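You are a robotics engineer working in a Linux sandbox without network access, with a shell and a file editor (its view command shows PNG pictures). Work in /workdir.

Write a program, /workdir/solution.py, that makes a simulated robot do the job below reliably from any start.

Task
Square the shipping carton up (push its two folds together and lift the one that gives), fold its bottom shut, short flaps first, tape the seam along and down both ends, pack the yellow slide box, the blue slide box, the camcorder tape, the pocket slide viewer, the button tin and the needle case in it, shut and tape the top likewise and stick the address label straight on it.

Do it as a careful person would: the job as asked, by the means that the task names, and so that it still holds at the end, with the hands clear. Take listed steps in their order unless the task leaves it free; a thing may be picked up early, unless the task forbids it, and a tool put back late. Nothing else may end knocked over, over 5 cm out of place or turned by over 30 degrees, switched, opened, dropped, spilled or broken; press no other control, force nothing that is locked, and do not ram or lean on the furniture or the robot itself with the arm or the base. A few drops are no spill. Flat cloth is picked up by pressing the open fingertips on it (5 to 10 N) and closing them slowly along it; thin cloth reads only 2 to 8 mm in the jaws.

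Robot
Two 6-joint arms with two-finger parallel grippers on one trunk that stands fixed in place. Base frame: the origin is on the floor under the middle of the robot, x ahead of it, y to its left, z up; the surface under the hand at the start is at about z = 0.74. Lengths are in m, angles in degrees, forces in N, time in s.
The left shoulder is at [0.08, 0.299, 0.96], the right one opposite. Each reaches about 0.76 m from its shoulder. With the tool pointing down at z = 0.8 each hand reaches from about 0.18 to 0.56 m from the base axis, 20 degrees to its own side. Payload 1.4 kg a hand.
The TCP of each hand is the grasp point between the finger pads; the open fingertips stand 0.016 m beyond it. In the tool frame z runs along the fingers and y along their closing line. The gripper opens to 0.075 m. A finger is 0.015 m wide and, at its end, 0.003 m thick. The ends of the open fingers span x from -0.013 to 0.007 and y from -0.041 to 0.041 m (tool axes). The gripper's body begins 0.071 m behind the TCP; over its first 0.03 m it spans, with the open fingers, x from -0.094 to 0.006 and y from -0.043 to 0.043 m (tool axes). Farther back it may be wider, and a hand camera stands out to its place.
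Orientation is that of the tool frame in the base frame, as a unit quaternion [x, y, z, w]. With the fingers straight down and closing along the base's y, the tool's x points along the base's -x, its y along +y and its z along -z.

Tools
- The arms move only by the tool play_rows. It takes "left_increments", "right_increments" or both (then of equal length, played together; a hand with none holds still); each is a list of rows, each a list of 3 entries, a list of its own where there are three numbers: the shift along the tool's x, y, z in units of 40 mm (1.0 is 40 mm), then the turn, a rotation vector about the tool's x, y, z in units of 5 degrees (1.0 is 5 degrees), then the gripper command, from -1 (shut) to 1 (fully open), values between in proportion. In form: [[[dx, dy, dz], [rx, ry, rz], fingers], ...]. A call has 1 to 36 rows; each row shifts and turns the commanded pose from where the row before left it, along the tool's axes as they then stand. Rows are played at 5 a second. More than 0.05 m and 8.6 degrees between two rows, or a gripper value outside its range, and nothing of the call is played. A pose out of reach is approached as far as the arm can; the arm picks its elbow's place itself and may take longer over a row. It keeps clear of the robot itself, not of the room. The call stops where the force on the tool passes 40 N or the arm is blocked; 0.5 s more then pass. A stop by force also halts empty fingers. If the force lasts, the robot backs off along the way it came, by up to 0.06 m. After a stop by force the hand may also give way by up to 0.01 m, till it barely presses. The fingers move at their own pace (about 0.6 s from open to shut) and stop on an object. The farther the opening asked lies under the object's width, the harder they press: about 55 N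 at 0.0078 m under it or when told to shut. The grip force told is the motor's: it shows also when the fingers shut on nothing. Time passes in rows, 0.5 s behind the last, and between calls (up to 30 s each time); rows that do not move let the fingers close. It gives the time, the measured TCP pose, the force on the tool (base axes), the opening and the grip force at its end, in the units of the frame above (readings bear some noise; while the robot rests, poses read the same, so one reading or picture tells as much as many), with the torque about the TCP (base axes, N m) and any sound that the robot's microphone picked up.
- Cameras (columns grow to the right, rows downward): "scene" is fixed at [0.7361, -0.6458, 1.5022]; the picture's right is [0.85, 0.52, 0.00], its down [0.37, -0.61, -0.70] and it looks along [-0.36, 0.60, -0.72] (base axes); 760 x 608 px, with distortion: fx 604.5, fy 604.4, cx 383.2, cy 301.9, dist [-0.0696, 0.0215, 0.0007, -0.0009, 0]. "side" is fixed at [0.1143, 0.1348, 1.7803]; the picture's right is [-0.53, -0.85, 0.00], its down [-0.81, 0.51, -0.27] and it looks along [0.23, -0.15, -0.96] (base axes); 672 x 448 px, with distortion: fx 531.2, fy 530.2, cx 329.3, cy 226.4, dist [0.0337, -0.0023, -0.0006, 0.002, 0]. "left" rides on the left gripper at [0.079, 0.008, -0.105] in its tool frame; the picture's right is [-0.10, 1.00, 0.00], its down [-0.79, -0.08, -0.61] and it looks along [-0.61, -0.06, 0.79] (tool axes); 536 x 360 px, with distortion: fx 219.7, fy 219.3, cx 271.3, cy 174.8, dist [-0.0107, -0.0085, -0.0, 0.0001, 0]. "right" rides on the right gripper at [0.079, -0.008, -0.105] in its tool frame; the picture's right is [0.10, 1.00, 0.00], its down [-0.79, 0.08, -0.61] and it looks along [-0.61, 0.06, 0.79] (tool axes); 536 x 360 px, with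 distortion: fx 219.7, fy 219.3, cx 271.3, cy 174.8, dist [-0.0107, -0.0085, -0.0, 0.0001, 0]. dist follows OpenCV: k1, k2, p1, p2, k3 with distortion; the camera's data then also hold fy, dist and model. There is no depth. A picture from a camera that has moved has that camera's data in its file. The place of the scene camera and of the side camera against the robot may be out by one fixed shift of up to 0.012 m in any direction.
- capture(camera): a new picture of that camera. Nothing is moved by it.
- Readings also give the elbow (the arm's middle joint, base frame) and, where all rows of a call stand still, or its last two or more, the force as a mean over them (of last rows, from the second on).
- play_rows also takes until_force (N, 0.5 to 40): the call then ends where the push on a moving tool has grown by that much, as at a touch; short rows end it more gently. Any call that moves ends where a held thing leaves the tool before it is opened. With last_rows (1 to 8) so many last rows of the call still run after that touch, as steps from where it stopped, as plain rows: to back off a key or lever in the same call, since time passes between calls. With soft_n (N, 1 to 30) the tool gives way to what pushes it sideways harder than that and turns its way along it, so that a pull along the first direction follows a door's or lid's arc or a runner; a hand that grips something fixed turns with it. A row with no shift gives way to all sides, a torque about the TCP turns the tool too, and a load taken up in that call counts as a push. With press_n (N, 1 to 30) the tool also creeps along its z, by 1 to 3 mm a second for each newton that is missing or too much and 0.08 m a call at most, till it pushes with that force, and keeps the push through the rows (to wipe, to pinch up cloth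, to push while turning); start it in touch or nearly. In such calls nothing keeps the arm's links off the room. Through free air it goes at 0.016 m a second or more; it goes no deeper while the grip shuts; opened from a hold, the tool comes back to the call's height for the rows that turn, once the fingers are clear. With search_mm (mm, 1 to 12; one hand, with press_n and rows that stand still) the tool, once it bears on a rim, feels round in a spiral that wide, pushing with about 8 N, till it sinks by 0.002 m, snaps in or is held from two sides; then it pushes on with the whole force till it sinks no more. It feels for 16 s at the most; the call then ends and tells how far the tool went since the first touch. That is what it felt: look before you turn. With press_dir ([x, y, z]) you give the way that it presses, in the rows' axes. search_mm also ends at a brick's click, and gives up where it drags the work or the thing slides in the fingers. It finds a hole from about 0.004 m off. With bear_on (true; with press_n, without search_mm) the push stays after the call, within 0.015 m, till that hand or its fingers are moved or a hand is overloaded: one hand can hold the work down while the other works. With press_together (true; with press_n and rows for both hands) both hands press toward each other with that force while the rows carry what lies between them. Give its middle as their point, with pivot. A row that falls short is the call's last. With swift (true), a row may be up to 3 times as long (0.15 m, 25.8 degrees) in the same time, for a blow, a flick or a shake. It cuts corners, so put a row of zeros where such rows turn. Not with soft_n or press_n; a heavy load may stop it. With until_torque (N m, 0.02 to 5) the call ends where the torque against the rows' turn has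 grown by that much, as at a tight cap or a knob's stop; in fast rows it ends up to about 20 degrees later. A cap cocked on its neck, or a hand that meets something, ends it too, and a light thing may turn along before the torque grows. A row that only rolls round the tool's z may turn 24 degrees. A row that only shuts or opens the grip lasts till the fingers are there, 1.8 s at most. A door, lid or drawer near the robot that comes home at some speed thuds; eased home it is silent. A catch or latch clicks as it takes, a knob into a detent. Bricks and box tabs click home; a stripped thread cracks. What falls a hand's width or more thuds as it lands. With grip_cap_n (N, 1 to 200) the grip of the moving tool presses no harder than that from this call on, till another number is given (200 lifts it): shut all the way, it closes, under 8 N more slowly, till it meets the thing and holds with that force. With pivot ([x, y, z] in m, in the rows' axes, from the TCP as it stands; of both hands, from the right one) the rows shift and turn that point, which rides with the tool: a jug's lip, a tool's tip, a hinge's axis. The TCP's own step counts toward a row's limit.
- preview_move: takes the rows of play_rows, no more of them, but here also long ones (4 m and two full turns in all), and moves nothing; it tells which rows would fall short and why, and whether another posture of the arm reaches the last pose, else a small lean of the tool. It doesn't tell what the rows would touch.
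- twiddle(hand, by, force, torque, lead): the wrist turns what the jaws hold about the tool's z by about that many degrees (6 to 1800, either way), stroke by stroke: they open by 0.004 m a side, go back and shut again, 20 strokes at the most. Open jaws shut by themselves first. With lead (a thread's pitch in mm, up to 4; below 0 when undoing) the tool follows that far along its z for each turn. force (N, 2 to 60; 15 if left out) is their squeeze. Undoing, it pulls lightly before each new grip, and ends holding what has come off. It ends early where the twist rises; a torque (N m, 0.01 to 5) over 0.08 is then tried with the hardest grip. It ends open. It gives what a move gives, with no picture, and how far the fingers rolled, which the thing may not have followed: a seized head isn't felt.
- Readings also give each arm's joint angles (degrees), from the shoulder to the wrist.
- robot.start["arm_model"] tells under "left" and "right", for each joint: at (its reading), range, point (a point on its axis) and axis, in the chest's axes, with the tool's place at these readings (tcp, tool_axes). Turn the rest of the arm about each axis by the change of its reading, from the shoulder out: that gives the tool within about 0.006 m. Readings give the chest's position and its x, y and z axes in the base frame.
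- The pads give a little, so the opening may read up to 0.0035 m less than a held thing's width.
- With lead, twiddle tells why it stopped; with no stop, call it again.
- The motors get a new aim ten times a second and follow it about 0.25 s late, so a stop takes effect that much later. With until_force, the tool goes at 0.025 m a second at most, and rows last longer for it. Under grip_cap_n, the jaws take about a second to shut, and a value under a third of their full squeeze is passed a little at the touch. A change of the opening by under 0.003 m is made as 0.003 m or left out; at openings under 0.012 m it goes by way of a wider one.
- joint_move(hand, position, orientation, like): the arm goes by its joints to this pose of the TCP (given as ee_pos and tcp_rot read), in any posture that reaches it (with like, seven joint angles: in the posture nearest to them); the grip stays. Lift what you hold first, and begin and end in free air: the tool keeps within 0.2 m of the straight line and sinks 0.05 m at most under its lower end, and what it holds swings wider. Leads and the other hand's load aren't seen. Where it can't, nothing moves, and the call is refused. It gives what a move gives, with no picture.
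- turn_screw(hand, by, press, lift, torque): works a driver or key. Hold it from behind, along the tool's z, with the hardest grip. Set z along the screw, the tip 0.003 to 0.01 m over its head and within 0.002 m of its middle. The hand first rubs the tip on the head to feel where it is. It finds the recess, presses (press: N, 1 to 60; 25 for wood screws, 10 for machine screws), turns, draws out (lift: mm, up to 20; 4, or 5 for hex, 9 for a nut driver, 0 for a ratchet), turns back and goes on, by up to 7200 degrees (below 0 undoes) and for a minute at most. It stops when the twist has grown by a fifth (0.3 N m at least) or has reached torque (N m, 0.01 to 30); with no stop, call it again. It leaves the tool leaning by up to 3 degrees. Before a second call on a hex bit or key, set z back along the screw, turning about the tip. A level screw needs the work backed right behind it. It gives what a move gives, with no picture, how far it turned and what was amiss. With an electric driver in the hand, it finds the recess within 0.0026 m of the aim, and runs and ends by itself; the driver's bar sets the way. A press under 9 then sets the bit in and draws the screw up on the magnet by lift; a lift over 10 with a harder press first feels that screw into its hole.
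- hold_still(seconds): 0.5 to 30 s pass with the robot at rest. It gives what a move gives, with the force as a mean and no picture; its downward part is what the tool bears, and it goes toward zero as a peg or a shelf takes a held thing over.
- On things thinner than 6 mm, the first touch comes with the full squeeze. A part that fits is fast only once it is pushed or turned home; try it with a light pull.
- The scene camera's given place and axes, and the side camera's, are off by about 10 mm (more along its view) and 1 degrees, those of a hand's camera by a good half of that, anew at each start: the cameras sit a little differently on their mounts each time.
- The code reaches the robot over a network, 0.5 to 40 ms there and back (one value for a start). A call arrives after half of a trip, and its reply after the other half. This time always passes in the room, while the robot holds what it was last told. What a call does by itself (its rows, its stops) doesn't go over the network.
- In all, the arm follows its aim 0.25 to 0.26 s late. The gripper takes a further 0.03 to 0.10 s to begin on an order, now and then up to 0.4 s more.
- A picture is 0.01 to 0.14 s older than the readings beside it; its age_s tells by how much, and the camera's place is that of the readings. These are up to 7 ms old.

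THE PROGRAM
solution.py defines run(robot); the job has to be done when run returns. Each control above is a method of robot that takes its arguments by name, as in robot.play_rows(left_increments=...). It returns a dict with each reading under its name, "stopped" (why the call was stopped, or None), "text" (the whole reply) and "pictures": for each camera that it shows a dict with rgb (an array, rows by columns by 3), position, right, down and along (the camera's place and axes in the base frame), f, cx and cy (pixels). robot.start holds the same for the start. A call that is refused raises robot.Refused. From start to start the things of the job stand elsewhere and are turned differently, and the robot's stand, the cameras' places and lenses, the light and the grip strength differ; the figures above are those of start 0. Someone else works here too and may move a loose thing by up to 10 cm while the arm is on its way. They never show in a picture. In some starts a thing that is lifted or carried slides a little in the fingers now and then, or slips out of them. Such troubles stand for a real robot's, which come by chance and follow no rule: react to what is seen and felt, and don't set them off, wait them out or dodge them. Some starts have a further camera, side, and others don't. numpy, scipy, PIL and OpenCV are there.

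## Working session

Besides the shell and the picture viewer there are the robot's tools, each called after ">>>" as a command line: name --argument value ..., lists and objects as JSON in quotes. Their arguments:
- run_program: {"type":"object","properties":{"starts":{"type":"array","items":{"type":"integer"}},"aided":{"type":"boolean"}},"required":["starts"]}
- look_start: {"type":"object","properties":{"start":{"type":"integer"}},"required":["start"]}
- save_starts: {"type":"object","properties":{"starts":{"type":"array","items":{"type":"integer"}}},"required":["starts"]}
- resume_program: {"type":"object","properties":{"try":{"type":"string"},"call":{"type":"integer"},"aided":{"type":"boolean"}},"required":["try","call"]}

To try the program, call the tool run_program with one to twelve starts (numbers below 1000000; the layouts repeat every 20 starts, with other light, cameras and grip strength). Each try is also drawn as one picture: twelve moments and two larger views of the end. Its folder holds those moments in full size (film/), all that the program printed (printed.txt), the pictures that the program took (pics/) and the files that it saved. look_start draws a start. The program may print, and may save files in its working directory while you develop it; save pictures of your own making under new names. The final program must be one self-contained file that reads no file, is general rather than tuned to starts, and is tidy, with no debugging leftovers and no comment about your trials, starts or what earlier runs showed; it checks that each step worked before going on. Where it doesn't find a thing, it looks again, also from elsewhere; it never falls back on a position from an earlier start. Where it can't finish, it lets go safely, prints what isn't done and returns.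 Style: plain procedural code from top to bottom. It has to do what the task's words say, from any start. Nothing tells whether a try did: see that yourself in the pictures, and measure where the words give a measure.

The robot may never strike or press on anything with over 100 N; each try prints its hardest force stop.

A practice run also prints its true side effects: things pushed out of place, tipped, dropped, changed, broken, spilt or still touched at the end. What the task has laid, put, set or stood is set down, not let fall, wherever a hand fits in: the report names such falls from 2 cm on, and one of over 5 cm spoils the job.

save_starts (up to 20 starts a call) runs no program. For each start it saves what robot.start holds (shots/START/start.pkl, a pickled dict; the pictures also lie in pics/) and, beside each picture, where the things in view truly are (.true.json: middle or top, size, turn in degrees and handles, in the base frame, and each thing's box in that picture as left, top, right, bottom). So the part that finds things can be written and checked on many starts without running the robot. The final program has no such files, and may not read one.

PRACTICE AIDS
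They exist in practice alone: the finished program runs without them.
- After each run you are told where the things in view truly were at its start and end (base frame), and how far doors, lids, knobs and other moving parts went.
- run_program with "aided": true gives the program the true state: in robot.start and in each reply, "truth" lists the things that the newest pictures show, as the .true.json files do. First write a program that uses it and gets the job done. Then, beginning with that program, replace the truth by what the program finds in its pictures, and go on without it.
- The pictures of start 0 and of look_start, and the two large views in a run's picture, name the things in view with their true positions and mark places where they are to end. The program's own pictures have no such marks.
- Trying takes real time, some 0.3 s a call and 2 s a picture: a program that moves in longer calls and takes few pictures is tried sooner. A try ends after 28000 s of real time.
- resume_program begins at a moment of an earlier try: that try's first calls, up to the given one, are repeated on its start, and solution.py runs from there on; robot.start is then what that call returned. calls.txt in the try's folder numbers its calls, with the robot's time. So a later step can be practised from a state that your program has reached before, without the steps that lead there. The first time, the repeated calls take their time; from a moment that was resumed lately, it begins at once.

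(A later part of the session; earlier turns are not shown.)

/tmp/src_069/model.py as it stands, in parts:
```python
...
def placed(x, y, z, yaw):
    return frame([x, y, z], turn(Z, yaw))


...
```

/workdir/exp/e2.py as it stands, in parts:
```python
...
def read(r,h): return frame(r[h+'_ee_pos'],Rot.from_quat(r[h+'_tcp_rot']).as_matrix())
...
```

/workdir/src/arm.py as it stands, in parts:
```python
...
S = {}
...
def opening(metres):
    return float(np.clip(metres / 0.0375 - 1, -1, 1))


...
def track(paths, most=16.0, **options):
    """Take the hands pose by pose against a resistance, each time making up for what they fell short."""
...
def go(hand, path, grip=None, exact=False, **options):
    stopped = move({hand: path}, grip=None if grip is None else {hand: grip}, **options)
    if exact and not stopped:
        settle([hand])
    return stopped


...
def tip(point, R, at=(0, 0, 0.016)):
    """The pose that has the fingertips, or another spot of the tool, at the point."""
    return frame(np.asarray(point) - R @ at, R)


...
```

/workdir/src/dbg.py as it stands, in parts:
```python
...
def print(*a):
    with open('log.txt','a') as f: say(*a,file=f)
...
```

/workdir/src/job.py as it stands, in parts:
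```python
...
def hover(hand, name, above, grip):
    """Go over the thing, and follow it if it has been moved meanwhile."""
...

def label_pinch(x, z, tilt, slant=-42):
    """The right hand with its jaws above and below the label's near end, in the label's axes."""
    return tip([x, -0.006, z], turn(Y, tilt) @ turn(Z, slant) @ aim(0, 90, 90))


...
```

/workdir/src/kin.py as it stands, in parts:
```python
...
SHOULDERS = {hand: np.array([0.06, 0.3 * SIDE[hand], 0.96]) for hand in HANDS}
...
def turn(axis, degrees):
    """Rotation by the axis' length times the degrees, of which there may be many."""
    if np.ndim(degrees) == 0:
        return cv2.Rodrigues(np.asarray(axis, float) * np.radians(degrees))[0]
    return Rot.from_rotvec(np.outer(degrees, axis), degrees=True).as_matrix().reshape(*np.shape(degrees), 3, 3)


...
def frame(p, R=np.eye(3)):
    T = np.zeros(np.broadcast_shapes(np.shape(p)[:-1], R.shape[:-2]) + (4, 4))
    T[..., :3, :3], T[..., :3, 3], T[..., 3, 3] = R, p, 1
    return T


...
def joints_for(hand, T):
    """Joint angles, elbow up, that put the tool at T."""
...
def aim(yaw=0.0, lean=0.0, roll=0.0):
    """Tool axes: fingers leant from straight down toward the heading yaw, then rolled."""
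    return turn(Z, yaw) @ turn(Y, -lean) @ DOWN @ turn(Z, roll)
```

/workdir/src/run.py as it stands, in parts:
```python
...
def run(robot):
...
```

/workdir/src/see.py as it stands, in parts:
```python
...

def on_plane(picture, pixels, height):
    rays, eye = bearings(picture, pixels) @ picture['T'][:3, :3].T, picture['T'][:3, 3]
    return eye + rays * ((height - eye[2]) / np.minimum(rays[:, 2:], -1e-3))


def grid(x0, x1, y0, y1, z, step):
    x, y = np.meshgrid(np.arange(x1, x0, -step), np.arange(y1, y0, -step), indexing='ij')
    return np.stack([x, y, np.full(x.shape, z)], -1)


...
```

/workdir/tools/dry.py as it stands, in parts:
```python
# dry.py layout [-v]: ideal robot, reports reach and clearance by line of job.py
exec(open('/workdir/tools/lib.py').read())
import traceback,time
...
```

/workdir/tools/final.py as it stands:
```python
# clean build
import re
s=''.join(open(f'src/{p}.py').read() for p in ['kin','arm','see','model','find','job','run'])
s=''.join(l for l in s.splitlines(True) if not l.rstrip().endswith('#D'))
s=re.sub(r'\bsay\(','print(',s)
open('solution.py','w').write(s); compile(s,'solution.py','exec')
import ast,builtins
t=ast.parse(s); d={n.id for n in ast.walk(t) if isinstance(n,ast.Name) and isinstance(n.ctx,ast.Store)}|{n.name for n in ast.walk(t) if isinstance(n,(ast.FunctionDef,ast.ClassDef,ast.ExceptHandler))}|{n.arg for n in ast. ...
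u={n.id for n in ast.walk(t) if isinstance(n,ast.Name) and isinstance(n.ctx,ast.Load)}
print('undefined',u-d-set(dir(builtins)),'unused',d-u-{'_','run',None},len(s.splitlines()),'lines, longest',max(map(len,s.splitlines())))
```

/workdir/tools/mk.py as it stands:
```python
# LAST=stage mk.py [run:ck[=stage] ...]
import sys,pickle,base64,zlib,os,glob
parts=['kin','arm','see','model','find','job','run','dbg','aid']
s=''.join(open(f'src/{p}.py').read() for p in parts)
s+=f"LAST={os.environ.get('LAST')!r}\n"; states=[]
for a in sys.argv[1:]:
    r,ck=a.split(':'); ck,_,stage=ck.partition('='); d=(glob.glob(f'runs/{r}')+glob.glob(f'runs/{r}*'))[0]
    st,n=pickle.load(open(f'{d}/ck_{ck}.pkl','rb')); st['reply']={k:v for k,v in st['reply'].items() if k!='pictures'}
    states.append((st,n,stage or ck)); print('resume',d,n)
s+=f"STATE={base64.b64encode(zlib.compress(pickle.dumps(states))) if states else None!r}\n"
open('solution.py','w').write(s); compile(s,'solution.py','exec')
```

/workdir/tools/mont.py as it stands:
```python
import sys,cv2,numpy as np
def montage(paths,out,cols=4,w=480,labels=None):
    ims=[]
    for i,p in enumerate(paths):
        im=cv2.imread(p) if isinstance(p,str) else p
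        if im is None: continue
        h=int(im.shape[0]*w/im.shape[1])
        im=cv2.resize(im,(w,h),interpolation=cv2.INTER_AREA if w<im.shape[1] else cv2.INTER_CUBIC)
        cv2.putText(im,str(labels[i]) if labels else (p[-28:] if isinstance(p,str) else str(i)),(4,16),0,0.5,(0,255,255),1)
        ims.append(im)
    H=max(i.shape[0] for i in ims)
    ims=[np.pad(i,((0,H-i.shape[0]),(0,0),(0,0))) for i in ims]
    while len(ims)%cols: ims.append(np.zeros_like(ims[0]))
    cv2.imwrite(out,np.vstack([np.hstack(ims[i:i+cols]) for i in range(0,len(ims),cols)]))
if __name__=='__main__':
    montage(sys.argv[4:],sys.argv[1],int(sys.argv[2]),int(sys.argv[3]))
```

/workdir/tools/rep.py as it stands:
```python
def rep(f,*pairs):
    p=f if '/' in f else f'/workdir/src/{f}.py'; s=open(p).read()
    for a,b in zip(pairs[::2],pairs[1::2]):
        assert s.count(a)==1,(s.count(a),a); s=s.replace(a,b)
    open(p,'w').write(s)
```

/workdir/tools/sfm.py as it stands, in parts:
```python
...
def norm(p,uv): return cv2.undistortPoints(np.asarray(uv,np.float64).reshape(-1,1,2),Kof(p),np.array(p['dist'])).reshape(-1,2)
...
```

```bash
cd /workdir && python3 - <<'E'
import sys,re; sys.path.insert(0,'/workdir/tools')
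from rep import rep
s=open('src/see.py').read(); a=s.index('def on_plane'); b=s.index('def grid'); open('src/see.py','w').write(s[:a]+s[b:])
rep('job','''def label_pinch(x, z, tilt, slant=-42):
    """The right hand with its jaws above and below the label's near end, in the label's axes."""
''','''def label_pinch(x, z, tilt):
    """The right hand with its jaws above and below the label's near end, in the label's axes."""
    slant = np.interp(S['middle'], [0.08, 0.19], [-42, -31])
''')
E
YAW=-4 python3 tools/dry.py 5 -v | grep -E "put_label|tidy" | awk '{print}' | sed 's/put_label_on1//; s/  */ /g' | tr '\n' ';'; echo; grep -v "open_carton\|tape_seam. roll" /tmp/d_8_-4.txt /tmp/d_5_4.txt -h | sed 's/  */ /g' | tr '\n' ';'
python3 tools/mk.py
```

```text
 shove 488 [ 12 277 126 303 116]; approach 489/41 [ 40 492 117 50 45]; shove 492 [ 46 496 113 4 999]; shove 493 [ 46 348 114 -2 999]; shove 495 [ 49 356 122 66 999]; hover 615/27 [ 7 355 92 29 60]; take_label 616 [ 1 475 68 6 999]; take_label 617 [ 1 483 74 6 999]; take_label 618 [ 1 490 70 -4 999]; take_label 620 [ 10 485 107 38 999]; take_label 621 [ 11 485 112 49 999]; take_label 622 [ 14 461 122 64 999]; stick_label 633 [ 25 277 128 123 105]; stick_label 636 [ 34 277 127 183 999]; stick_label 638 [ 32 286 123 112 999]; stick_label 643 [ 19 55 114 277 47]; press_down 644/66 [ 47 49 86 266 999]; press_down 644/67 [ 44 27 75 265 999]; stick_label 645 [ 32 64 123 111 999]; stick_label 646 [ 29 73 122 98 999]; stick_label 648 [ 48 46 127 153 999]; press_down 649/66 [ 58 43 126 125 999]; press_down 649/67 [ 58 41 126 122 999]; stick_label 651 [ 45 40 61 108 999]; stick_label 652 [ 51 41 99 139 999]; stick_label 653 [ 12 39 126 181 73]; tidy_up1 [ 12 273 126 74 87]; tidy_up1 hover 369/27 [ 15 487 64 47 261]; tidy_up1 take_gun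 400/370 [ 26 518 43 46 999]; tidy_up1 take_gun 400/371 [ 25 535 43 41 999]; tidy_up1 take_gun 400/372 [ 25 536 53 51 999]; tidy_up1 take_gun 400/376 [ 26 530 42 6 999]; tidy_up1 shift_gun 402 [ 25 400 26 21 999]; tidy_up1 lay_gun 403/389 [ 34 401 22 29 999]; tidy_up1 lower 390/16 [ 49 426 43 29 999]; tidy_up1 lay_gun 403/392 [ 49 431 46 31 999]; tidy_up1 let_go 394/58 [ 49 431 71 24 999]; tidy_up1 let_go 394/60 [ 40 419 80 32 999];
8 t 43 calls 37 [margin arms stand things carton]; get_ready look_round 195 [ 5 339 123 101 999];5 t 770 calls 505 [margin arms stand things carton]; get_ready look_round 195 [ 5 339 123 176 999]; stand_on_flaps0 stand_up 190 [ 0 299 21 133 999]; fold_shut0 fold_short 273/256 [ 3 56 126 149 999]; fold_shut0 take_flap 277/50 [ 4 79 128 163 23]; fold_shut0 start_long 292 [ 4 73 124 200 22]; tape_seam0 lay_tape 472/456 [ 38 13 22 184 999]; fold_shut1 fold_long 339 [ 1 140 72 234 999]; tape_seam1 lay_tape 472/456 [ 25 12 27 173 999]; put_label_on1 shove 492 [ 50 459 114 -11 999]; put_label_on1 shove 493 [ 38 301 115 -11 999]; put_label_on1 hover 614/27 [ 3 307 92 29 62]; put_label_on1 take_label 615 [ 2 413 65 4 999]; put_label_on1 take_label 616 [ 4 419 71 5 999];
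```

```bash
cd /workdir && cat /tmp/d_8_-4.txt | head; sed -n 80,108p src/kin.py; cat > /tmp/g.py <<'E'
exec(open('/workdir/tools/lib.py').read())
for yaw in (-4,0,4):
  for cy in (0.183,0.1):
    L=placed(0,0,0,yaw)@placed(0.418,cy-0.5,0.824,0)
    print(yaw,cy,[(sl,joints_for('right',L@tip([-0.085,-0.006,0.001],turn(Y,45)@turn(Z,sl)@aim(0,90,90))).round().astype(int).tolist()[1:]) for sl in (-31,-42,-50)])
E
python3 /tmp/g.py
```

```text
FAILED open_carton0 the left arm cannot reach a pose on its way (joints [-35.  89. -76.  57. -45. -36.]) [126, 83]
8 t 43 calls 37 [margin arms stand things carton]
   get_ready look_round 195 [  5 339 123 101 999]

def joints_for(hand, T):
    """Joint angles, elbow up, that put the tool at T."""
    T = inverse(BASE) @ T
    w = T[..., :3, :] @ vec(-0.044, 0, -0.1663, 1) - SHOULDERS[hand]
    a1 = angle_of(w[..., 1], w[..., 0])
    z = (turn(Z, -a1) @ T[..., :3, :3])[..., 2]
    pitch = (angle_of(-z[..., 2], z[..., 0]) + 90) % 360 - 90
    a5 = np.degrees(np.arcsin(np.clip(z[..., 1], -1, 1)))
    r = np.hypot(w[..., 0], w[..., 1]) - 0.02 - 0.074 * np.cos(np.radians(pitch))
    h = w[..., 2] + 0.074 * np.sin(np.radians(pitch))
    upper, fore = 0.264, np.hypot(0.245, 0.06)
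    fold = (r * r + h * h - upper ** 2 - fore ** 2) / (2 * upper * fore)
    bend = np.arccos(np.clip(fold, -1, 1))
    a2 = angle_of(r, h) - angle_of(fore * np.sin(bend), upper + fore * np.cos(bend))
    a3 = np.degrees(bend) - angle_of(0.245, 0.06)
    rest = np.swapaxes(turn(Z, a1) @ turn(Y, pitch) @ turn(Z, a5), -1, -2) @ T[..., :3, :3]
    return np.stack([a1, a2, a3, pitch - a2 - a3, a5, angle_of(rest[..., 2, 1], rest[..., 1, 1])], -1)


def margin(hand, T):
    """Degrees that the nearest joint has left at the pose T."""
    q = joints_for(hand, T)
    return np.minimum(q - LIMITS[:, 0], LIMITS[:, 1] - q).min(-1)


def aim(yaw=0.0, lean=0.0, roll=0.0):
    """Tool axes: fingers leant from straight down toward the heading yaw, then rolled."""
    return turn(Z, yaw) @ turn(Y, -lean) @ DOWN @ turn(Z, roll)
-4 0.183 [(-31, [-21, 86, -13, -39, 102]), (-42, [-8, 78, -2, -56, 121]), (-50, [4, 69, 15, -63, 141])]
-4 0.1 [(-31, [-15, 88, -35, -13, 73]), (-42, [-8, 89, -41, -35, 82]), (-50, [-1, 87, -41, -50, 90])]
0 0.183 [(-31, [-13, 82, -17, -40, 102]), (-42, [-3, 75, -5, -55, 119]), (-50, [7, 66, 12, -63, 137])]
0 0.1 [(-31, [-9, 85, -36, -17, 76]), (-42, [-3, 84, -40, -38, 85]), (-50, [3, 82, -38, -51, 92])]
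4 0.183 [(-31, [-6, 78, -20, -39, 101]), (-42, [2, 71, -7, -55, 117]), (-50, [10, 62, 9, -63, 133])]
4 0.1 [(-31, [-4, 80, -36, -20, 78]), (-42, [1, 80, -38, -39, 86]), (-50, [6, 77, -36, -52, 93])]
```

```bash
cd /workdir && python3 - <<'E'
import sys,re; sys.path.insert(0,'/workdir/tools')
from rep import rep
rep('job',"np.interp(S['middle'], [0.08, 0.19], [-42, -31])","np.interp(S['middle'], [0.1, 0.19], [-42, -35])",
"[-0.1, 0.08], [48, 25]","[-0.125, -0.095, 0.08], [57, 48, 25]",
'''    for deeper in (0, 0.004, 0.008):
        L = hover('right', 'address label', lambda L: L @ label_pinch(-0.08, 0.025, 48), opening(0.044))
        go('right', L @ label_pinch(-0.085, 0.001, 45), speed=0.06, exact=True)
        go('right', L @ label_pinch(-0.062, 0.001, 45), speed=0.05)
        track({'right': [L @ label_pinch(x + deeper, 0.001, 45)''','''    tilt = np.interp(np.linalg.norm((S['things']['address label'][:3, 3] - SHOULDERS['right'])[:2]), [0.34, 0.39], [54, 45])
    for deeper in (0, 0.004, 0.008):
        L = hover('right', 'address label', lambda L: L @ label_pinch(-0.08, 0.025, tilt + 3), opening(0.044))
        go('right', L @ label_pinch(-0.085, 0.001, tilt), speed=0.06, exact=True)
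        go('right', L @ label_pinch(-0.062, 0.001, tilt), speed=0.05)
        track({'right': [L @ label_pinch(x + deeper, 0.001, tilt)''','deeper - 0.038, 0.014, 45)','deeper - 0.038, 0.014, tilt)')
E
(YAW=-4 python3 tools/dry.py 8 | grep -v "tape_seam\|fold_shut" )& YAW=-4 python3 tools/dry.py 5 | grep label; wait; python3 tools/mk.py
```

```text
8 t 759 calls 510 [margin arms stand things carton]
   get_ready look_round 195 [  5 339 123 101 999]
   open_carton0 lift_fold 126/89 [ 38 168 119  -1 999]
   open_carton0 press_down 90/66 [ 45 165 117  -7 999]
   open_carton0 press_down 90/67 [ 48 165 117  -7 999]
   open_carton0 lift_fold 126/99 [ 43 174 117 -11 999]
   open_carton0 lift_fold 126/108 [ 21 170  90 -16 999]
   put_label_on1 shove 493 [ 46 348 114  -2 999]
```

>>> run_program --starts '[104,205,308,412,513,617,720,802,903,1006]' --aided true

```text
start 104: the program ran to its end; ended at 710 s after 609 calls; force stops 0; side effects: none; picture: runs/070_start104/film.png
truly, at the start (base frame, m): shipping carton middle [0.31, 0.155, 0.751], turned -90.0 degrees; yellow slide box middle [0.486, 0.177, 0.764], turned -36.0 degrees; shipping carton inside top [0.268, 0.155, 0.827], turned -90.0 degrees; blue slide box middle [0.474, 0.506, 0.764], turned -25.0 degrees; camcorder tape middle [0.343, 0.413, 0.758], turned 58.0 degrees; pocket slide viewer middle [0.23, 0.34, 0.766], turned -90.0 degrees; button tin middle [0.254, 0.453, 0.762], turned 85.0 degrees; needle case middle [0.29, 0.526, 0.754], turned 1.0 degrees; address label middle [0.415, -0.345, 0.824], turned -90.0 degrees; shipping carton back bottom flap middle [0.224, 0.005, 0.76], turned to 0.0 degrees (shut 90.0, open 0.0); shipping carton back wall middle [0.31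, 0.005, 0.76], turned to 178.0 degrees (shut 90.0, open 0.0); shipping carton right wall middle [0.31, -0.03, 0.753], turned to 2.0 degrees (shut 90.0, open 0.0); packing board middle [0.34, 0.05, 0.744], turned -90.0 degrees; shipping carton front bottom flap middle [0.224, 0.155, 0.751], turned to 0.0 degrees (shut 90.0, open 0.0); shipping carton back top flap middle [0.396, 0.005, 0.76], turned to 0.0 degrees (shut 90.0, open 0.0); shipping carton right top flap middle [0.392, -0.03, 0.753], turned to -0.0 degrees (shut 90.0, open 0.0)
truly, at the end (base frame, m): shipping carton middle [0.403, -0.173, 0.873], turned -39.0 degrees; yellow slide box middle [0.484, 0.366, 0.764], turned -35.0 degrees; shipping carton inside top [0.452, -0.113, 0.915], turned -39.0 degrees; blue slide box middle [0.474, 0.506, 0.764], turned -25.0 degrees; camcorder tape middle [0.343, 0.413, 0.758], turned 58.0 degrees; pocket slide viewer middle [0.23, 0.34, 0.766], turned -90.0 degrees; button tin middle [0.254, 0.453, 0.762], turned 85.0 degrees; needle case middle [0.29, 0.53, 0.75], turned 0.0 degrees; address label middle [0.415, -0.345, 0.824], turned -90.0 degrees; shipping carton front bottom flap middle [0.427, -0.143, 0.921], turned to 90.3 degrees (shut 90.0, open 0.0); red tape gun middle [0.25, -0.379, 0.778], turned 66.0 degrees; shipping carton left bottom flap middle [0.395, -0.066, 0.917], turned to 90.0 degrees (shut 90.0, open 0.0); shipping carton right bottom flap middle [0.508, -0.16, 0.917], turned to 90.0 degrees (shut 90.0, open 0.0); label feeder middle [0.441, -0.345, 0.786], turned -90.0 degrees; shipping carton front top flap middle [0.403, -0.173, 0.787], turned to -0.3 degrees (shut 90.0, open 0.0); shipping carton left wall middle [0.365, -0.042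, 0.873], turned to 90.2 degrees (shut 90.0, open 0.0)
truly, parts that move: shipping carton back bottom flap turns from 90 (shut) to 0 (open) degrees: 0 at the start, -10.5 to 90.3 on the way, 90.3 at the end; shipping carton back wall turns from 90 (shut) to 0 (open) degrees: 178 at the start, 87.6 to 178 on the way, 89.8 at the end; shipping carton right wall turns from 90 (shut) to 0 (open) degrees: 2 at the start, 2 to 135 on the way, 90.2 at the end; shipping carton front bottom flap turns from 90 (shut) to 0 (open) degrees: 0 at the start, -3.2 to 90.3 on the way, 90.3 at the end; shipping carton back top flap turns from 90 (shut) to 0 (open) degrees: 0 at the start, -1.3 to 0.3 on the way, -1.1 at the end; shipping carton right top flap turns from 90 (shut) to 0 (open) degrees: -0 at the start, -0.1 to 7 on the way, 1.1 at the end; shipping carton left wall turns from 90 (shut) to 0 (open) degrees: 2 at the start, 2 to 135 on the way, 90.2 at the end; shipping carton left bottom flap turns from 90 (shut) to 0 (open) degrees: 0 at the start, 0 to 101.5 on the way, 90 at the end
Not done: some of the seam still looks bare after three strips of tape.
Stopped: the right arm cannot reach a pose on its way (joints [ -6.  78. -76.  97.  58. -60.]). Not done: turn the carton over, pack the goods, fold the top shut, tape the top, stick the label on, put the tape gun back.

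start 205: the program ran to its end; ended at 706 s after 621 calls; force stops 0; side effects: none; picture: runs/070_start205/film.png
truly, at the start (base frame, m): shipping carton middle [0.319, 0.183, 0.751], turned -91.0 degrees; yellow slide box middle [0.465, 0.392, 0.764], turned 36.0 degrees; shipping carton inside top [0.276, 0.183, 0.827], turned -91.0 degrees; blue slide box middle [0.486, 0.513, 0.764], turned 94.0 degrees; camcorder tape middle [0.328, 0.343, 0.758], turned -135.0 degrees; pocket slide viewer middle [0.241, 0.368, 0.766], turned -91.0 degrees; button tin middle [0.241, 0.456, 0.762], turned -91.0 degrees; needle case middle [0.329, 0.512, 0.759], turned -12.0 degrees; address label middle [0.418, -0.319, 0.824], turned -91.0 degrees; shipping carton back bottom flap middle [0.231, 0.034, 0.76], turned to 0.0 degrees (shut 90.0, open 0.0); shipping carton back wall middle [0.317, 0.033, 0.76], turned to 178.0 degrees (shut 90.0, open 0.0); shipping carton right bottom flap middle [0.234, -0.002, 0.753], turned to -0.0 degrees (shut 90.0, open 0.0); shipping carton right wall middle [0.317, -0.003, 0.753], turned to 2.0 degrees (shut 90.0, open 0.0); packing board middle [0.347, 0.077, 0.744], turned -91.0 degrees; shipping carton back top flap middle [0.403, 0.032, 0.76], turned to 0.0 degrees (shut 90.0, open 0.0); shipping carton right top flap middle [0.399, -0.003, 0.753], turned to -0.0 degrees (shut 90.0, open 0.0)
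truly, at the end (base frame, m): shipping carton middle [0.448, -0.147, 0.873], turned -28.0 degrees; yellow slide box middle [0.465, 0.392, 0.764], turned 36.0 degrees; shipping carton inside top [0.484, -0.08, 0.915], turned -28.0 degrees; blue slide box middle [0.486, 0.512, 0.764], turned 94.0 degrees; camcorder tape middle [0.339, 0.371, 0.758], turned -135.0 degrees; pocket slide viewer middle [0.241, 0.368, 0.766], turned -91.0 degrees; button tin middle [0.242, 0.456, 0.762], turned -91.0 degrees; needle case middle [0.329, 0.512, 0.759], turned -12.0 degrees; address label middle [0.419, -0.319, 0.824], turned -91.0 degrees; red tape gun middle [0.256, -0.355, 0.778], turned 69.0 degrees; shipping carton front bottom flap middle [0.466, -0.114, 0.921], turned to 90.2 degrees (shut 90.0, open 0.0); shipping carton left bottom flap middle [0.42, -0.046, 0.917], turned to 89.9 degrees (shut 90.0, open 0.0); label feeder middle [0.445, -0.319, 0.786], turned -91.0 degrees; shipping carton left wall middle [0.386, -0.028, 0.873], turned to 89.4 degrees (shut 90.0, open 0.0); shipping carton right bottom flap middle [0.55, -0.114, 0.917], turned to 89.9 degrees (shut 90.0, open 0.0); shipping carton front top flap middle [0.448, -0.147, 0.787], turned to 0.2 degrees (shut 90.0, open 0.0)
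truly, parts that move: shipping carton back bottom flap turns from 90 (shut) to 0 (open) degrees: 0 at the start, -7.7 to 90.2 on the way, 90.2 at the end; shipping carton back wall turns from 90 (shut) to 0 (open) degrees: 178 at the start, 45 to 178 on the way, 90.6 at the end; shipping carton right bottom flap turns from 90 (shut) to 0 (open) degrees: -0 at the start, -0 to 95.5 on the way, 89.9 at the end; shipping carton right wall turns from 90 (shut) to 0 (open) degrees: 2 at the start, 2 to 135 on the way, 89.4 at the end; shipping carton back top flap turns from 90 (shut) to 0 (open) degrees: 0 at the start, -1.3 to 0.5 on the way, -0.7 at the end; shipping carton right top flap turns from 90 (shut) to 0 (open) degrees: -0 at the start, -0.1 to 6.8 on the way, 1.2 at the end; shipping carton left bottom flap turns from 90 (shut) to 0 (open) degrees: 0 at the start, 0 to 115.8 on the way, 89.9 at the end; shipping carton left wall turns from 90 (shut) to 0 (open) degrees: 2 at the start, 2 to 135 on the way, 89.4 at the end
Stopped: the right arm cannot reach a pose on its way (joints [ -9.  63. -76.  20.  65.   9.]). Not done: tape the bottom, turn the carton over, pack the goods, fold the top shut, tape the top, stick the label on, put the tape gun back.

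start 308: the program ran to its end; ended at 301 s after 296 calls; force stops 0; side effects: none; picture: runs/070_start308/film.png
truly, at the start (base frame, m): shipping carton middle [0.314, -0.102, 0.751], turned -91.0 degrees; yellow slide box middle [0.517, 0.117, 0.764], turned -166.0 degrees; shipping carton inside top [0.272, -0.101, 0.827], turned -91.0 degrees; blue slide box middle [0.434, 0.268, 0.761], turned -17.0 degrees; camcorder tape middle [0.327, 0.241, 0.758], turned 96.0 degrees; pocket slide viewer middle [0.238, 0.084, 0.766], turned -91.0 degrees; button tin middle [0.254, 0.169, 0.762], turned 1.0 degrees; needle case middle [0.334, 0.078, 0.759], turned 13.0 degrees; address label middle [0.409, -0.604, 0.824], turned -91.0 degrees; shipping carton left wall middle [0.315, -0.067, 0.757], turned to 2.0 degrees (shut 90.0, open 0.0); shipping carton front bottom flap middle [0.228, -0.101, 0.751], turned to 0.0 degrees (shut 90.0, open 0.0); shipping carton left bottom flap middle [0.232, -0.065, 0.757], turned to 0.0 degrees (shut 90.0, open 0.0); shipping carton front top flap middle [0.4, -0.104, 0.751], turned to 0.0 degrees (shut 90.0, open 0.0); shipping carton left top flap middle [0.397, -0.069, 0.757], turned to 0.0 degrees (shut 90.0, open 0.0); packing board middle [0.342, -0.208, 0.744], turned -91.0 degrees; shipping carton back wall middle [0.311, -0.252, 0.76], turned to 178.0 degrees (shut 90.0, open 0.0)
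truly, at the end (base frame, m): shipping carton middle [0.274, -0.125, 0.873], turned -64.0 degrees; yellow slide box middle [0.517, 0.117, 0.764], turned -166.0 degrees; shipping carton inside top [0.342, -0.091, 0.915], turned -64.0 degrees; blue slide box middle [0.434, 0.269, 0.761], turned -16.0 degrees; camcorder tape middle [0.327, 0.241, 0.758], turned 96.0 degrees; pocket slide viewer middle [0.227, 0.089, 0.766], turned -102.0 degrees; button tin middle [0.254, 0.169, 0.762], turned 1.0 degrees; needle case middle [0.408, 0.078, 0.759], turned -12.0 degrees; address label middle [0.409, -0.604, 0.824], turned -91.0 degrees; shipping carton right bottom flap middle [0.381, -0.175, 0.954], turned to 16.0 degrees (shut 90.0, open 0.0); shipping carton front bottom flap middle [0.273, -0.125, 0.959], turned to -0.7 degrees (shut 90.0, open 0.0); shipping carton right wall middle [0.387, -0.183, 0.873], turned to 97.2 degrees (shut 90.0, open 0.0); shipping carton back bottom flap middle [0.403, -0.041, 0.959], turned to -1.3 degrees (shut 90.0, open 0.0); shipping carton back wall middle [0.402, -0.041, 0.873], turned to 82.8 degrees (shut 90.0, open 0.0); shipping carton left bottom flap middle [0.288, 0.017, 0.955], turned to 0.0 degrees (shut 90.0, open 0.0); shipping carton right top flap middle [0.388, -0.184, 0.791], turned to -1.4 degrees (shut 90.0, open 0.0)
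truly, parts that move: shipping carton left wall turns from 90 (shut) to 0 (open) degrees: 2 at the start, 2 to 135 on the way, 97.2 at the end; shipping carton front bottom flap turns from 90 (shut) to 0 (open) degrees: 0 at the start, -3.2 to 6.1 on the way, -0.7 at the end; shipping carton left bottom flap turns from 90 (shut) to 0 (open) degrees: 0 at the start, 0 to 0 on the way, 0 at the end; shipping carton front top flap turns from 90 (shut) to 0 (open) degrees: 0 at the start, -0.6 to 0 on the way, -0.3 at the end; shipping carton left top flap turns from 90 (shut) to 0 (open) degrees: 0 at the start, 0 to 1.3 on the way, 1.3 at the end; shipping carton back wall turns from 90 (shut) to 0 (open) degrees: 178 at the start, 45 to 178 on the way, 82.8 at the end; shipping carton back bottom flap turns from 90 (shut) to 0 (open) degrees: 0 at the start, -2.8 to 0 on the way, -1.3 at the end; shipping carton right wall turns from 90 (shut) to 0 (open) degrees: 2 at the start, 2 to 135 on the way, 97.2 at the end
Stopped: the right flap jams. Not done: fold the bottom shut, tape the bottom, turn the carton over, pack the goods, fold the top shut, tape the top, stick the label on, put the tape gun back.

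start 412: the program ran to its end; ended at 328 s after 284 calls; force stops 0; side effects: none; picture: runs/070_start412/film.png
truly, at the start (base frame, m): shipping carton middle [0.309, 0.173, 0.751], turned -91.0 degrees; yellow slide box middle [0.477, 0.408, 0.764], turned -57.0 degrees; shipping carton inside top [0.267, 0.174, 0.827], turned -91.0 degrees; blue slide box middle [0.51, 0.519, 0.764], turned -72.0 degrees; camcorder tape middle [0.368, 0.332, 0.758], turned -74.0 degrees; pocket slide viewer middle [0.231, 0.359, 0.766], turned -91.0 degrees; button tin middle [0.252, 0.509, 0.762], turned -47.0 degrees; needle case middle [0.337, 0.512, 0.759], turned 117.0 degrees; address label middle [0.408, -0.328, 0.824], turned -91.0 degrees; shipping carton back wall middle [0.307, 0.024, 0.76], turned to 178.0 degrees (shut 90.0, open 0.0); shipping carton back bottom flap middle [0.221, 0.025, 0.76], turned to 0.0 degrees (shut 90.0, open 0.0); packing board middle [0.337, 0.068, 0.744], turned -91.0 degrees; shipping carton back top flap middle [0.393, 0.023, 0.76], turned to 0.0 degrees (shut 90.0, open 0.0); shipping carton front bottom flap middle [0.222, 0.174, 0.751], turned to 0.0 degrees (shut 90.0, open 0.0); shipping carton left wall middle [0.309, 0.209, 0.757], turned to 2.0 degrees (shut 90.0, open 0.0); shipping carton left bottom flap middle [0.227, 0.21, 0.757], turned to 0.0 degrees (shut 90.0, open 0.0)
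truly, at the end (base frame, m): shipping carton middle [0.428, -0.031, 0.904], turned -75.0 degrees; yellow slide box middle [0.477, 0.408, 0.764], turned -57.0 degrees; shipping carton inside top [0.469, -0.02, 0.828], turned -75.0 degrees; blue slide box middle [0.51, 0.519, 0.764], turned -72.0 degrees; camcorder tape middle [0.349, 0.381, 0.758], turned -74.0 degrees; pocket slide viewer middle [0.231, 0.359, 0.766], turned -91.0 degrees; button tin middle [0.252, 0.509, 0.762], turned -47.0 degrees; needle case middle [0.337, 0.512, 0.759], turned 117.0 degrees; address label middle [0.408, -0.328, 0.824], turned -91.0 degrees; red tape gun middle [0.246, -0.354, 0.778], turned 68.0 degrees; shipping carton right top flap middle [0.378, -0.163, 0.828], turned to 1.3 degrees (shut 90.0, open 0.0); shipping carton front top flap middle [0.345, -0.053, 0.904], turned to 0.2 degrees (shut 90.0, open 0.0); label feeder middle [0.434, -0.328, 0.786], turned -91.0 degrees; shipping carton right wall middle [0.458, -0.142, 0.827], turned to 87.4 degrees (shut 90.0, open 0.0); shipping carton left top flap middle [0.32, 0.053, 0.827], turned to -1.1 degrees (shut 90.0, open 0.0); shipping carton left wall middle [0.4, 0.074, 0.827], turned to 87.4 degrees (shut 90.0, open 0.0)
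truly, parts that move: shipping carton back wall turns from 90 (shut) to 0 (open) degrees: 178 at the start, 45 to 178 on the way, 89 at the end; shipping carton back bottom flap turns from 90 (shut) to 0 (open) degrees: 0 at the start, -4.5 to 0 on the way, -1.4 at the end; shipping carton back top flap turns from 90 (shut) to 0 (open) degrees: 0 at the start, -1.5 to 0.5 on the way, -1.1 at the end; shipping carton front bottom flap turns from 90 (shut) to 0 (open) degrees: 0 at the start, -4 to 10 on the way, -0.1 at the end; shipping carton left wall turns from 90 (shut) to 0 (open) degrees: 2 at the start, 2 to 135 on the way, 87.4 at the end; shipping carton left bottom flap turns from 90 (shut) to 0 (open) degrees: 0 at the start, 0 to 103 on the way, 57.8 at the end; shipping carton left top flap turns from 90 (shut) to 0 (open) degrees: 0 at the start, -1.2 to 1.2 on the way, -1.1 at the end; shipping carton front top flap turns from 90 (shut) to 0 (open) degrees: 0 at the start, -1.8 to 0.2 on the way, 0.2 at the end
Stopped: the carton is not as it should be. Not done: fold the bottom shut, tape the bottom, turn the carton over, pack the goods, fold the top shut, tape the top, stick the label on, put the tape gun back.

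start 513: the program ran to its end; ended at 373 s after 322 calls; force stops 0; side effects: none; picture: runs/070_start513/film.png
truly, at the start (base frame, m): shipping carton middle [0.306, 0.021, 0.751], turned -89.0 degrees; yellow slide box middle [0.526, 0.175, 0.762], turned -172.0 degrees; shipping carton inside top [0.264, 0.021, 0.827], turned -89.0 degrees; blue slide box middle [0.524, 0.275, 0.762], turned -27.0 degrees; camcorder tape middle [0.263, 0.179, 0.758], turned -16.0 degrees; pocket slide viewer middle [0.246, 0.38, 0.766], turned 45.0 degrees; button tin middle [0.307, 0.279, 0.762], turned -76.0 degrees; needle case middle [0.344, 0.36, 0.759], turned 149.0 degrees; address label middle [0.416, -0.478, 0.824], turned -89.0 degrees; shipping carton back bottom flap middle [0.221, -0.13, 0.76], turned to 0.0 degrees (shut 90.0, open 0.0); shipping carton back wall middle [0.307, -0.129, 0.76], turned to 178.0 degrees (shut 90.0, open 0.0); shipping carton front bottom flap middle [0.219, 0.02, 0.751], turned to 0.0 degrees (shut 90.0, open 0.0); packing board middle [0.337, -0.083, 0.744], turned -89.0 degrees; shipping carton left bottom flap middle [0.223, 0.056, 0.757], turned to 0.0 degrees (shut 90.0, open 0.0); shipping carton left wall middle [0.305, 0.056, 0.757], turned to 2.0 degrees (shut 90.0, open 0.0); shipping carton right bottom flap middle [0.225, -0.165, 0.753], turned to -0.0 degrees (shut 90.0, open 0.0)
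truly, at the end (base frame, m): shipping carton middle [0.411, -0.067, 0.904], turned -30.0 degrees; yellow slide box middle [0.411, 0.213, 0.764], turned -174.0 degrees; shipping carton inside top [0.432, -0.031, 0.828], turned -30.0 degrees; blue slide box middle [0.525, 0.275, 0.762], turned -27.0 degrees; camcorder tape middle [0.293, 0.148, 0.758], turned -15.0 degrees; pocket slide viewer middle [0.246, 0.381, 0.765], turned 45.0 degrees; button tin middle [0.307, 0.279, 0.762], turned -76.0 degrees; needle case middle [0.344, 0.36, 0.759], turned 149.0 degrees; address label middle [0.416, -0.478, 0.824], turned -89.0 degrees; shipping carton front top flap middle [0.367, -0.141, 0.904], turned to 0.0 degrees (shut 90.0, open 0.0); red tape gun middle [0.261, -0.389, 0.778], turned 65.0 degrees; shipping carton left top flap middle [0.275, -0.083, 0.827], turned to -1.4 degrees (shut 90.0, open 0.0); shipping carton right top flap middle [0.468, -0.196, 0.828], turned to 1.4 degrees (shut 90.0, open 0.0); shipping carton back top flap middle [0.373, -0.145, 0.753], turned to 3.0 degrees (shut 90.0, open 0.0); shipping carton left bottom flap middle [0.378, 0.026, 0.829], turned to 59.7 degrees (shut 90.0, open 0.0); shipping carton front bottom flap middle [0.454, 0.008, 0.904], turned to 0.2 degrees (shut 90.0, open 0.0)
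truly, parts that move: shipping carton back bottom flap turns from 90 (shut) to 0 (open) degrees: 0 at the start, -3.9 to 0 on the way, -1.4 at the end; shipping carton back wall turns from 90 (shut) to 0 (open) degrees: 178 at the start, 50.3 to 178 on the way, 89.9 at the end; shipping carton front bottom flap turns from 90 (shut) to 0 (open) degrees: 0 at the start, -4.1 to 9.6 on the way, 0.2 at the end; shipping carton left bottom flap turns from 90 (shut) to 0 (open) degrees: 0 at the start, 0 to 106.8 on the way, 59.7 at the end; shipping carton left wall turns from 90 (shut) to 0 (open) degrees: 2 at the start, 2 to 129.7 on the way, 87.1 at the end; shipping carton right bottom flap turns from 90 (shut) to 0 (open) degrees: -0 at the start, -0 to 99 on the way, 55.1 at the end; shipping carton right wall turns from 90 (shut) to 0 (open) degrees: 2 at the start, 2 to 129.7 on the way, 90.1 at the end; shipping carton right top flap turns from 90 (shut) to 0 (open) degrees: -0 at the start, -0.1 to 7.7 on the way, 1.4 at the end
Stopped: the carton is not as it should be. Not done: fold the bottom shut, tape the bottom, turn the carton over, pack the goods, fold the top shut, tape the top, stick the label on, put the tape gun back.

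start 617: the program ran to its end; ended at 692 s after 600 calls; force stops 0; side effects: none; picture: runs/070_start617/film.png
truly, at the start (base frame, m): shipping carton middle [0.306, 0.115, 0.751], turned -89.0 degrees; yellow slide box middle [0.535, 0.292, 0.761], turned -143.0 degrees; shipping carton inside top [0.264, 0.115, 0.827], turned -89.0 degrees; blue slide box middle [0.487, 0.435, 0.764], turned -13.0 degrees; camcorder tape middle [0.346, 0.318, 0.758], turned 168.0 degrees; pocket slide viewer middle [0.243, 0.293, 0.766], turned -3.0 degrees; button tin middle [0.272, 0.405, 0.762], turned 160.0 degrees; needle case middle [0.308, 0.487, 0.754], turned 1.0 degrees; address label middle [0.417, -0.383, 0.824], turned -89.0 degrees; shipping carton back wall middle [0.308, -0.035, 0.76], turned to 178.0 degrees (shut 90.0, open 0.0); shipping carton back bottom flap middle [0.221, -0.036, 0.76], turned to 0.0 degrees (shut 90.0, open 0.0); packing board middle [0.337, 0.011, 0.744], turned -89.0 degrees; shipping carton front bottom flap middle [0.219, 0.114, 0.751], turned to 0.0 degrees (shut 90.0, open 0.0); shipping carton right wall middle [0.308, -0.07, 0.753], turned to 2.0 degrees (shut 90.0, open 0.0); shipping carton left wall middle [0.305, 0.15, 0.757], turned to 2.0 degrees (shut 90.0, open 0.0); shipping carton left bottom flap middle [0.223, 0.149, 0.757], turned to 0.0 degrees (shut 90.0, open 0.0)
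truly, at the end (base frame, m): shipping carton middle [0.402, -0.17, 0.873], turned -38.0 degrees; yellow slide box middle [0.536, 0.292, 0.761], turned -143.0 degrees; shipping carton inside top [0.449, -0.109, 0.915], turned -38.0 degrees; blue slide box middle [0.487, 0.434, 0.764], turned -13.0 degrees; camcorder tape middle [0.346, 0.318, 0.758], turned 168.0 degrees; pocket slide viewer middle [0.244, 0.292, 0.766], turned -3.0 degrees; button tin middle [0.272, 0.405, 0.762], turned 160.0 degrees; needle case middle [0.308, 0.492, 0.75], turned 1.0 degrees; address label middle [0.417, -0.384, 0.824], turned -89.0 degrees; shipping carton front bottom flap middle [0.425, -0.14, 0.921], turned to 90.3 degrees (shut 90.0, open 0.0); red tape gun middle [0.261, -0.39, 0.778], turned 66.0 degrees; shipping carton left bottom flap middle [0.392, -0.063, 0.917], turned to 90.0 degrees (shut 90.0, open 0.0); shipping carton back bottom flap middle [0.473, -0.079, 0.921], turned to 90.3 degrees (shut 90.0, open 0.0); shipping carton left wall middle [0.362, -0.04, 0.873], turned to 90.0 degrees (shut 90.0, open 0.0); shipping carton front top flap middle [0.402, -0.169, 0.787], turned to 1.1 degrees (shut 90.0, open 0.0); label feeder middle [0.443, -0.383, 0.786], turned -89.0 degrees
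truly, parts that move: shipping carton back wall turns from 90 (shut) to 0 (open) degrees: 178 at the start, 45 to 178 on the way, 90 at the end; shipping carton back bottom flap turns from 90 (shut) to 0 (open) degrees: 0 at the start, -9 to 90.3 on the way, 90.3 at the end; shipping carton front bottom flap turns from 90 (shut) to 0 (open) degrees: 0 at the start, -4.2 to 90.3 on the way, 90.3 at the end; shipping carton right wall turns from 90 (shut) to 0 (open) degrees: 2 at the start, 2 to 135 on the way, 90 at the end; shipping carton left wall turns from 90 (shut) to 0 (open) degrees: 2 at the start, 2 to 135 on the way, 90 at the end; shipping carton left bottom flap turns from 90 (shut) to 0 (open) degrees: 0 at the start, 0 to 106.1 on the way, 90 at the end; shipping carton left top flap turns from 90 (shut) to 0 (open) degrees: 0 at the start, 0 to 2.5 on the way, 1.2 at the end; shipping carton front top flap turns from 90 (shut) to 0 (open) degrees: 0 at the start, -0.5 to 1.1 on the way, 1.1 at the end
Not done: some of the seam still looks bare after three strips of tape.
Stopped: the right arm cannot reach a pose on its way (joints [ -8.  77. -76.  98.  57. -60.]). Not done: turn the carton over, pack the goods, fold the top shut, tape the top, stick the label on, put the tape gun back.

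start 720: the program ran to its end; ended at 552 s after 506 calls; force stops 0; side effects: none; picture: runs/070_start720/film.png
truly, at the start (base frame, m): shipping carton middle [0.31, 0.005, 0.751], turned -90.0 degrees; yellow slide box middle [0.485, 0.156, 0.764], turned 136.0 degrees; shipping carton inside top [0.268, 0.005, 0.827], turned -90.0 degrees; blue slide box middle [0.543, 0.26, 0.761], turned -159.0 degrees; camcorder tape middle [0.376, 0.163, 0.758], turned -99.0 degrees; pocket slide viewer middle [0.294, 0.358, 0.766], turned 151.0 degrees; button tin middle [0.283, 0.17, 0.762], turned 133.0 degrees; needle case middle [0.335, 0.275, 0.759], turned 0.0 degrees; address label middle [0.415, -0.495, 0.824], turned -90.0 degrees; shipping carton back wall middle [0.31, -0.145, 0.76], turned to 178.0 degrees (shut 90.0, open 0.0); shipping carton back bottom flap middle [0.224, -0.145, 0.76], turned to 0.0 degrees (shut 90.0, open 0.0); packing board middle [0.34, -0.1, 0.744], turned -90.0 degrees; shipping carton right wall middle [0.31, -0.18, 0.753], turned to 2.0 degrees (shut 90.0, open 0.0); shipping carton right bottom flap middle [0.227, -0.18, 0.753], turned to -0.0 degrees (shut 90.0, open 0.0); shipping carton left wall middle [0.31, 0.04, 0.757], turned to 2.0 degrees (shut 90.0, open 0.0); shipping carton front bottom flap middle [0.224, 0.005, 0.751], turned to 0.0 degrees (shut 90.0, open 0.0)
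truly, at the end (base frame, m): shipping carton middle [0.439, -0.152, 0.873], turned -26.0 degrees; yellow slide box middle [0.443, 0.336, 0.764], turned 137.0 degrees; shipping carton inside top [0.473, -0.083, 0.915], turned -26.0 degrees; blue slide box middle [0.544, 0.26, 0.761], turned -160.0 degrees; camcorder tape middle [0.423, 0.195, 0.758], turned -100.0 degrees; pocket slide viewer middle [0.294, 0.358, 0.766], turned 151.0 degrees; button tin middle [0.283, 0.195, 0.762], turned 133.0 degrees; needle case middle [0.423, 0.263, 0.759], turned 0.0 degrees; address label middle [0.415, -0.495, 0.824], turned -90.0 degrees; shipping carton front bottom flap middle [0.456, -0.118, 0.921], turned to 90.3 degrees (shut 90.0, open 0.0); red tape gun middle [0.275, -0.362, 0.778], turned 70.0 degrees; shipping carton left bottom flap middle [0.409, -0.053, 0.917], turned to 90.0 degrees (shut 90.0, open 0.0); shipping carton left wall middle [0.375, -0.035, 0.873], turned to 87.5 degrees (shut 90.0, open 0.0); shipping carton right bottom flap middle [0.542, -0.116, 0.917], turned to 90.0 degrees (shut 90.0, open 0.0); shipping carton front top flap middle [0.439, -0.152, 0.787], turned to 0.4 degrees (shut 90.0, open 0.0); shipping carton back bottom flap middle [0.495, -0.052, 0.921], turned to 90.3 degrees (shut 90.0, open 0.0)
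truly, parts that move: shipping carton back wall turns from 90 (shut) to 0 (open) degrees: 178 at the start, 45 to 178 on the way, 92.5 at the end; shipping carton back bottom flap turns from 90 (shut) to 0 (open) degrees: 0 at the start, -2.4 to 90.3 on the way, 90.3 at the end; shipping carton right wall turns from 90 (shut) to 0 (open) degrees: 2 at the start, 2 to 135 on the way, 87.5 at the end; shipping carton right bottom flap turns from 90 (shut) to 0 (open) degrees: -0 at the start, -0 to 111.8 on the way, 90 at the end; shipping carton left wall turns from 90 (shut) to 0 (open) degrees: 2 at the start, 2 to 135 on the way, 87.5 at the end; shipping carton front bottom flap turns from 90 (shut) to 0 (open) degrees: 0 at the start, -4.8 to 90.3 on the way, 90.3 at the end; shipping carton right top flap turns from 90 (shut) to 0 (open) degrees: -0 at the start, -0.1 to 6 on the way, 1.2 at the end; shipping carton back top flap turns from 90 (shut) to 0 (open) degrees: 0 at the start, -0.9 to 1 on the way, 1 at the end
Stopped: the right arm cannot reach a pose on its way (joints [ -7.  68. -76.  26.  70.  -1.]). Not done: tape the bottom, turn the carton over, pack the goods, fold the top shut, tape the top, stick the label on, put the tape gun back.

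start 802: the program ran to its end; ended at 1215 s after 1096 calls; force stops 0; side effects: none; picture: runs/070_start802/film.png
truly, at the start (base frame, m): shipping carton middle [0.31, 0.105, 0.751], turned -90.0 degrees; yellow slide box middle [0.478, 0.163, 0.764], turned -1.0 degrees; shipping carton inside top [0.268, 0.105, 0.827], turned -90.0 degrees; blue slide box middle [0.504, 0.316, 0.764], turned -44.0 degrees; camcorder tape middle [0.379, 0.292, 0.758], turned -166.0 degrees; pocket slide viewer middle [0.23, 0.29, 0.766], turned -90.0 degrees; button tin middle [0.23, 0.378, 0.762], turned -90.0 degrees; needle case middle [0.336, 0.426, 0.759], turned -154.0 degrees; address label middle [0.415, -0.395, 0.824], turned -90.0 degrees; shipping carton back wall middle [0.31, -0.045, 0.76], turned to 178.0 degrees (shut 90.0, open 0.0); shipping carton back bottom flap middle [0.224, -0.045, 0.76], turned to 0.0 degrees (shut 90.0, open 0.0); packing board middle [0.34, 0.0, 0.744], turned -90.0 degrees; shipping carton right wall middle [0.31, -0.08, 0.753], turned to 2.0 degrees (shut 90.0, open 0.0); shipping carton right bottom flap middle [0.228, -0.08, 0.753], turned to -0.0 degrees (shut 90.0, open 0.0); shipping carton front bottom flap middle [0.224, 0.105, 0.751], turned to 0.0 degrees (shut 90.0, open 0.0); shipping carton left wall middle [0.31, 0.14, 0.757], turned to 2.0 degrees (shut 90.0, open 0.0)
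truly, at the end (base frame, m): shipping carton middle [0.503, -0.069, 0.799], turned -57.0 degrees; yellow slide box middle [0.469, -0.09, 0.769], turned -56.0 degrees; shipping carton inside top [0.439, -0.111, 0.757], turned -57.0 degrees; blue slide box middle [0.412, -0.128, 0.771], turned -59.0 degrees; camcorder tape middle [0.458, -0.096, 0.793], turned 121.0 degrees; button tin middle [0.442, -0.187, 0.769], turned 104.0 degrees; address label middle [0.415, -0.396, 0.824], turned -90.0 degrees; red tape gun middle [0.286, -0.395, 0.778], turned 67.0 degrees; shipping carton back top flap middle [0.407, -0.133, 0.847], turned to 90.2 degrees (shut 90.0, open 0.0); shipping carton back wall middle [0.375, -0.154, 0.799], turned to 90.4 degrees (shut 90.0, open 0.0); shipping carton right top flap middle [0.479, -0.173, 0.843], turned to 89.9 degrees (shut 90.0, open 0.0); label feeder middle [0.441, -0.396, 0.786], turned -90.0 degrees; shipping carton left top flap middle [0.399, -0.05, 0.843], turned to 89.9 degrees (shut 90.0, open 0.0); shipping carton right wall middle [0.5, -0.205, 0.799], turned to 89.6 degrees (shut 90.0, open 0.0); shipping carton front top flap middle [0.471, -0.09, 0.847], turned to 90.0 degrees (shut 90.0, open 0.0); shipping carton back bottom flap middle [0.407, -0.133, 0.751], turned to 90.0 degrees (shut 90.0, open 0.0)
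truly, parts that move: shipping carton back wall turns from 90 (shut) to 0 (open) degrees: 178 at the start, 45 to 178 on the way, 90.4 at the end; shipping carton back bottom flap turns from 90 (shut) to 0 (open) degrees: 0 at the start, -10 to 90.3 on the way, 90 at the end; shipping carton right wall turns from 90 (shut) to 0 (open) degrees: 2 at the start, 2 to 135 on the way, 89.6 at the end; shipping carton right bottom flap turns from 90 (shut) to 0 (open) degrees: -0 at the start, -0 to 104.8 on the way, 89.8 at the end; shipping carton front bottom flap turns from 90 (shut) to 0 (open) degrees: 0 at the start, -3.5 to 90.3 on the way, 90 at the end; shipping carton left wall turns from 90 (shut) to 0 (open) degrees: 2 at the start, 2 to 135 on the way, 89.6 at the end; shipping carton left bottom flap turns from 90 (shut) to 0 (open) degrees: 0 at the start, 0 to 117.7 on the way, 89.7 at the end; shipping carton left top flap turns from 90 (shut) to 0 (open) degrees: 0 at the start, 0 to 118.3 on the way, 89.9 at the end
Not done: some of the seam still looks bare after three strips of tape.
Stopped: the carton gave way under the tape gun. Not done: tape the top, stick the label on, put the tape gun back.

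start 903: the program ran to its end; ended at 1484 s after 1318 calls; force stops 0; side effects: none; picture: runs/070_start903/film.png
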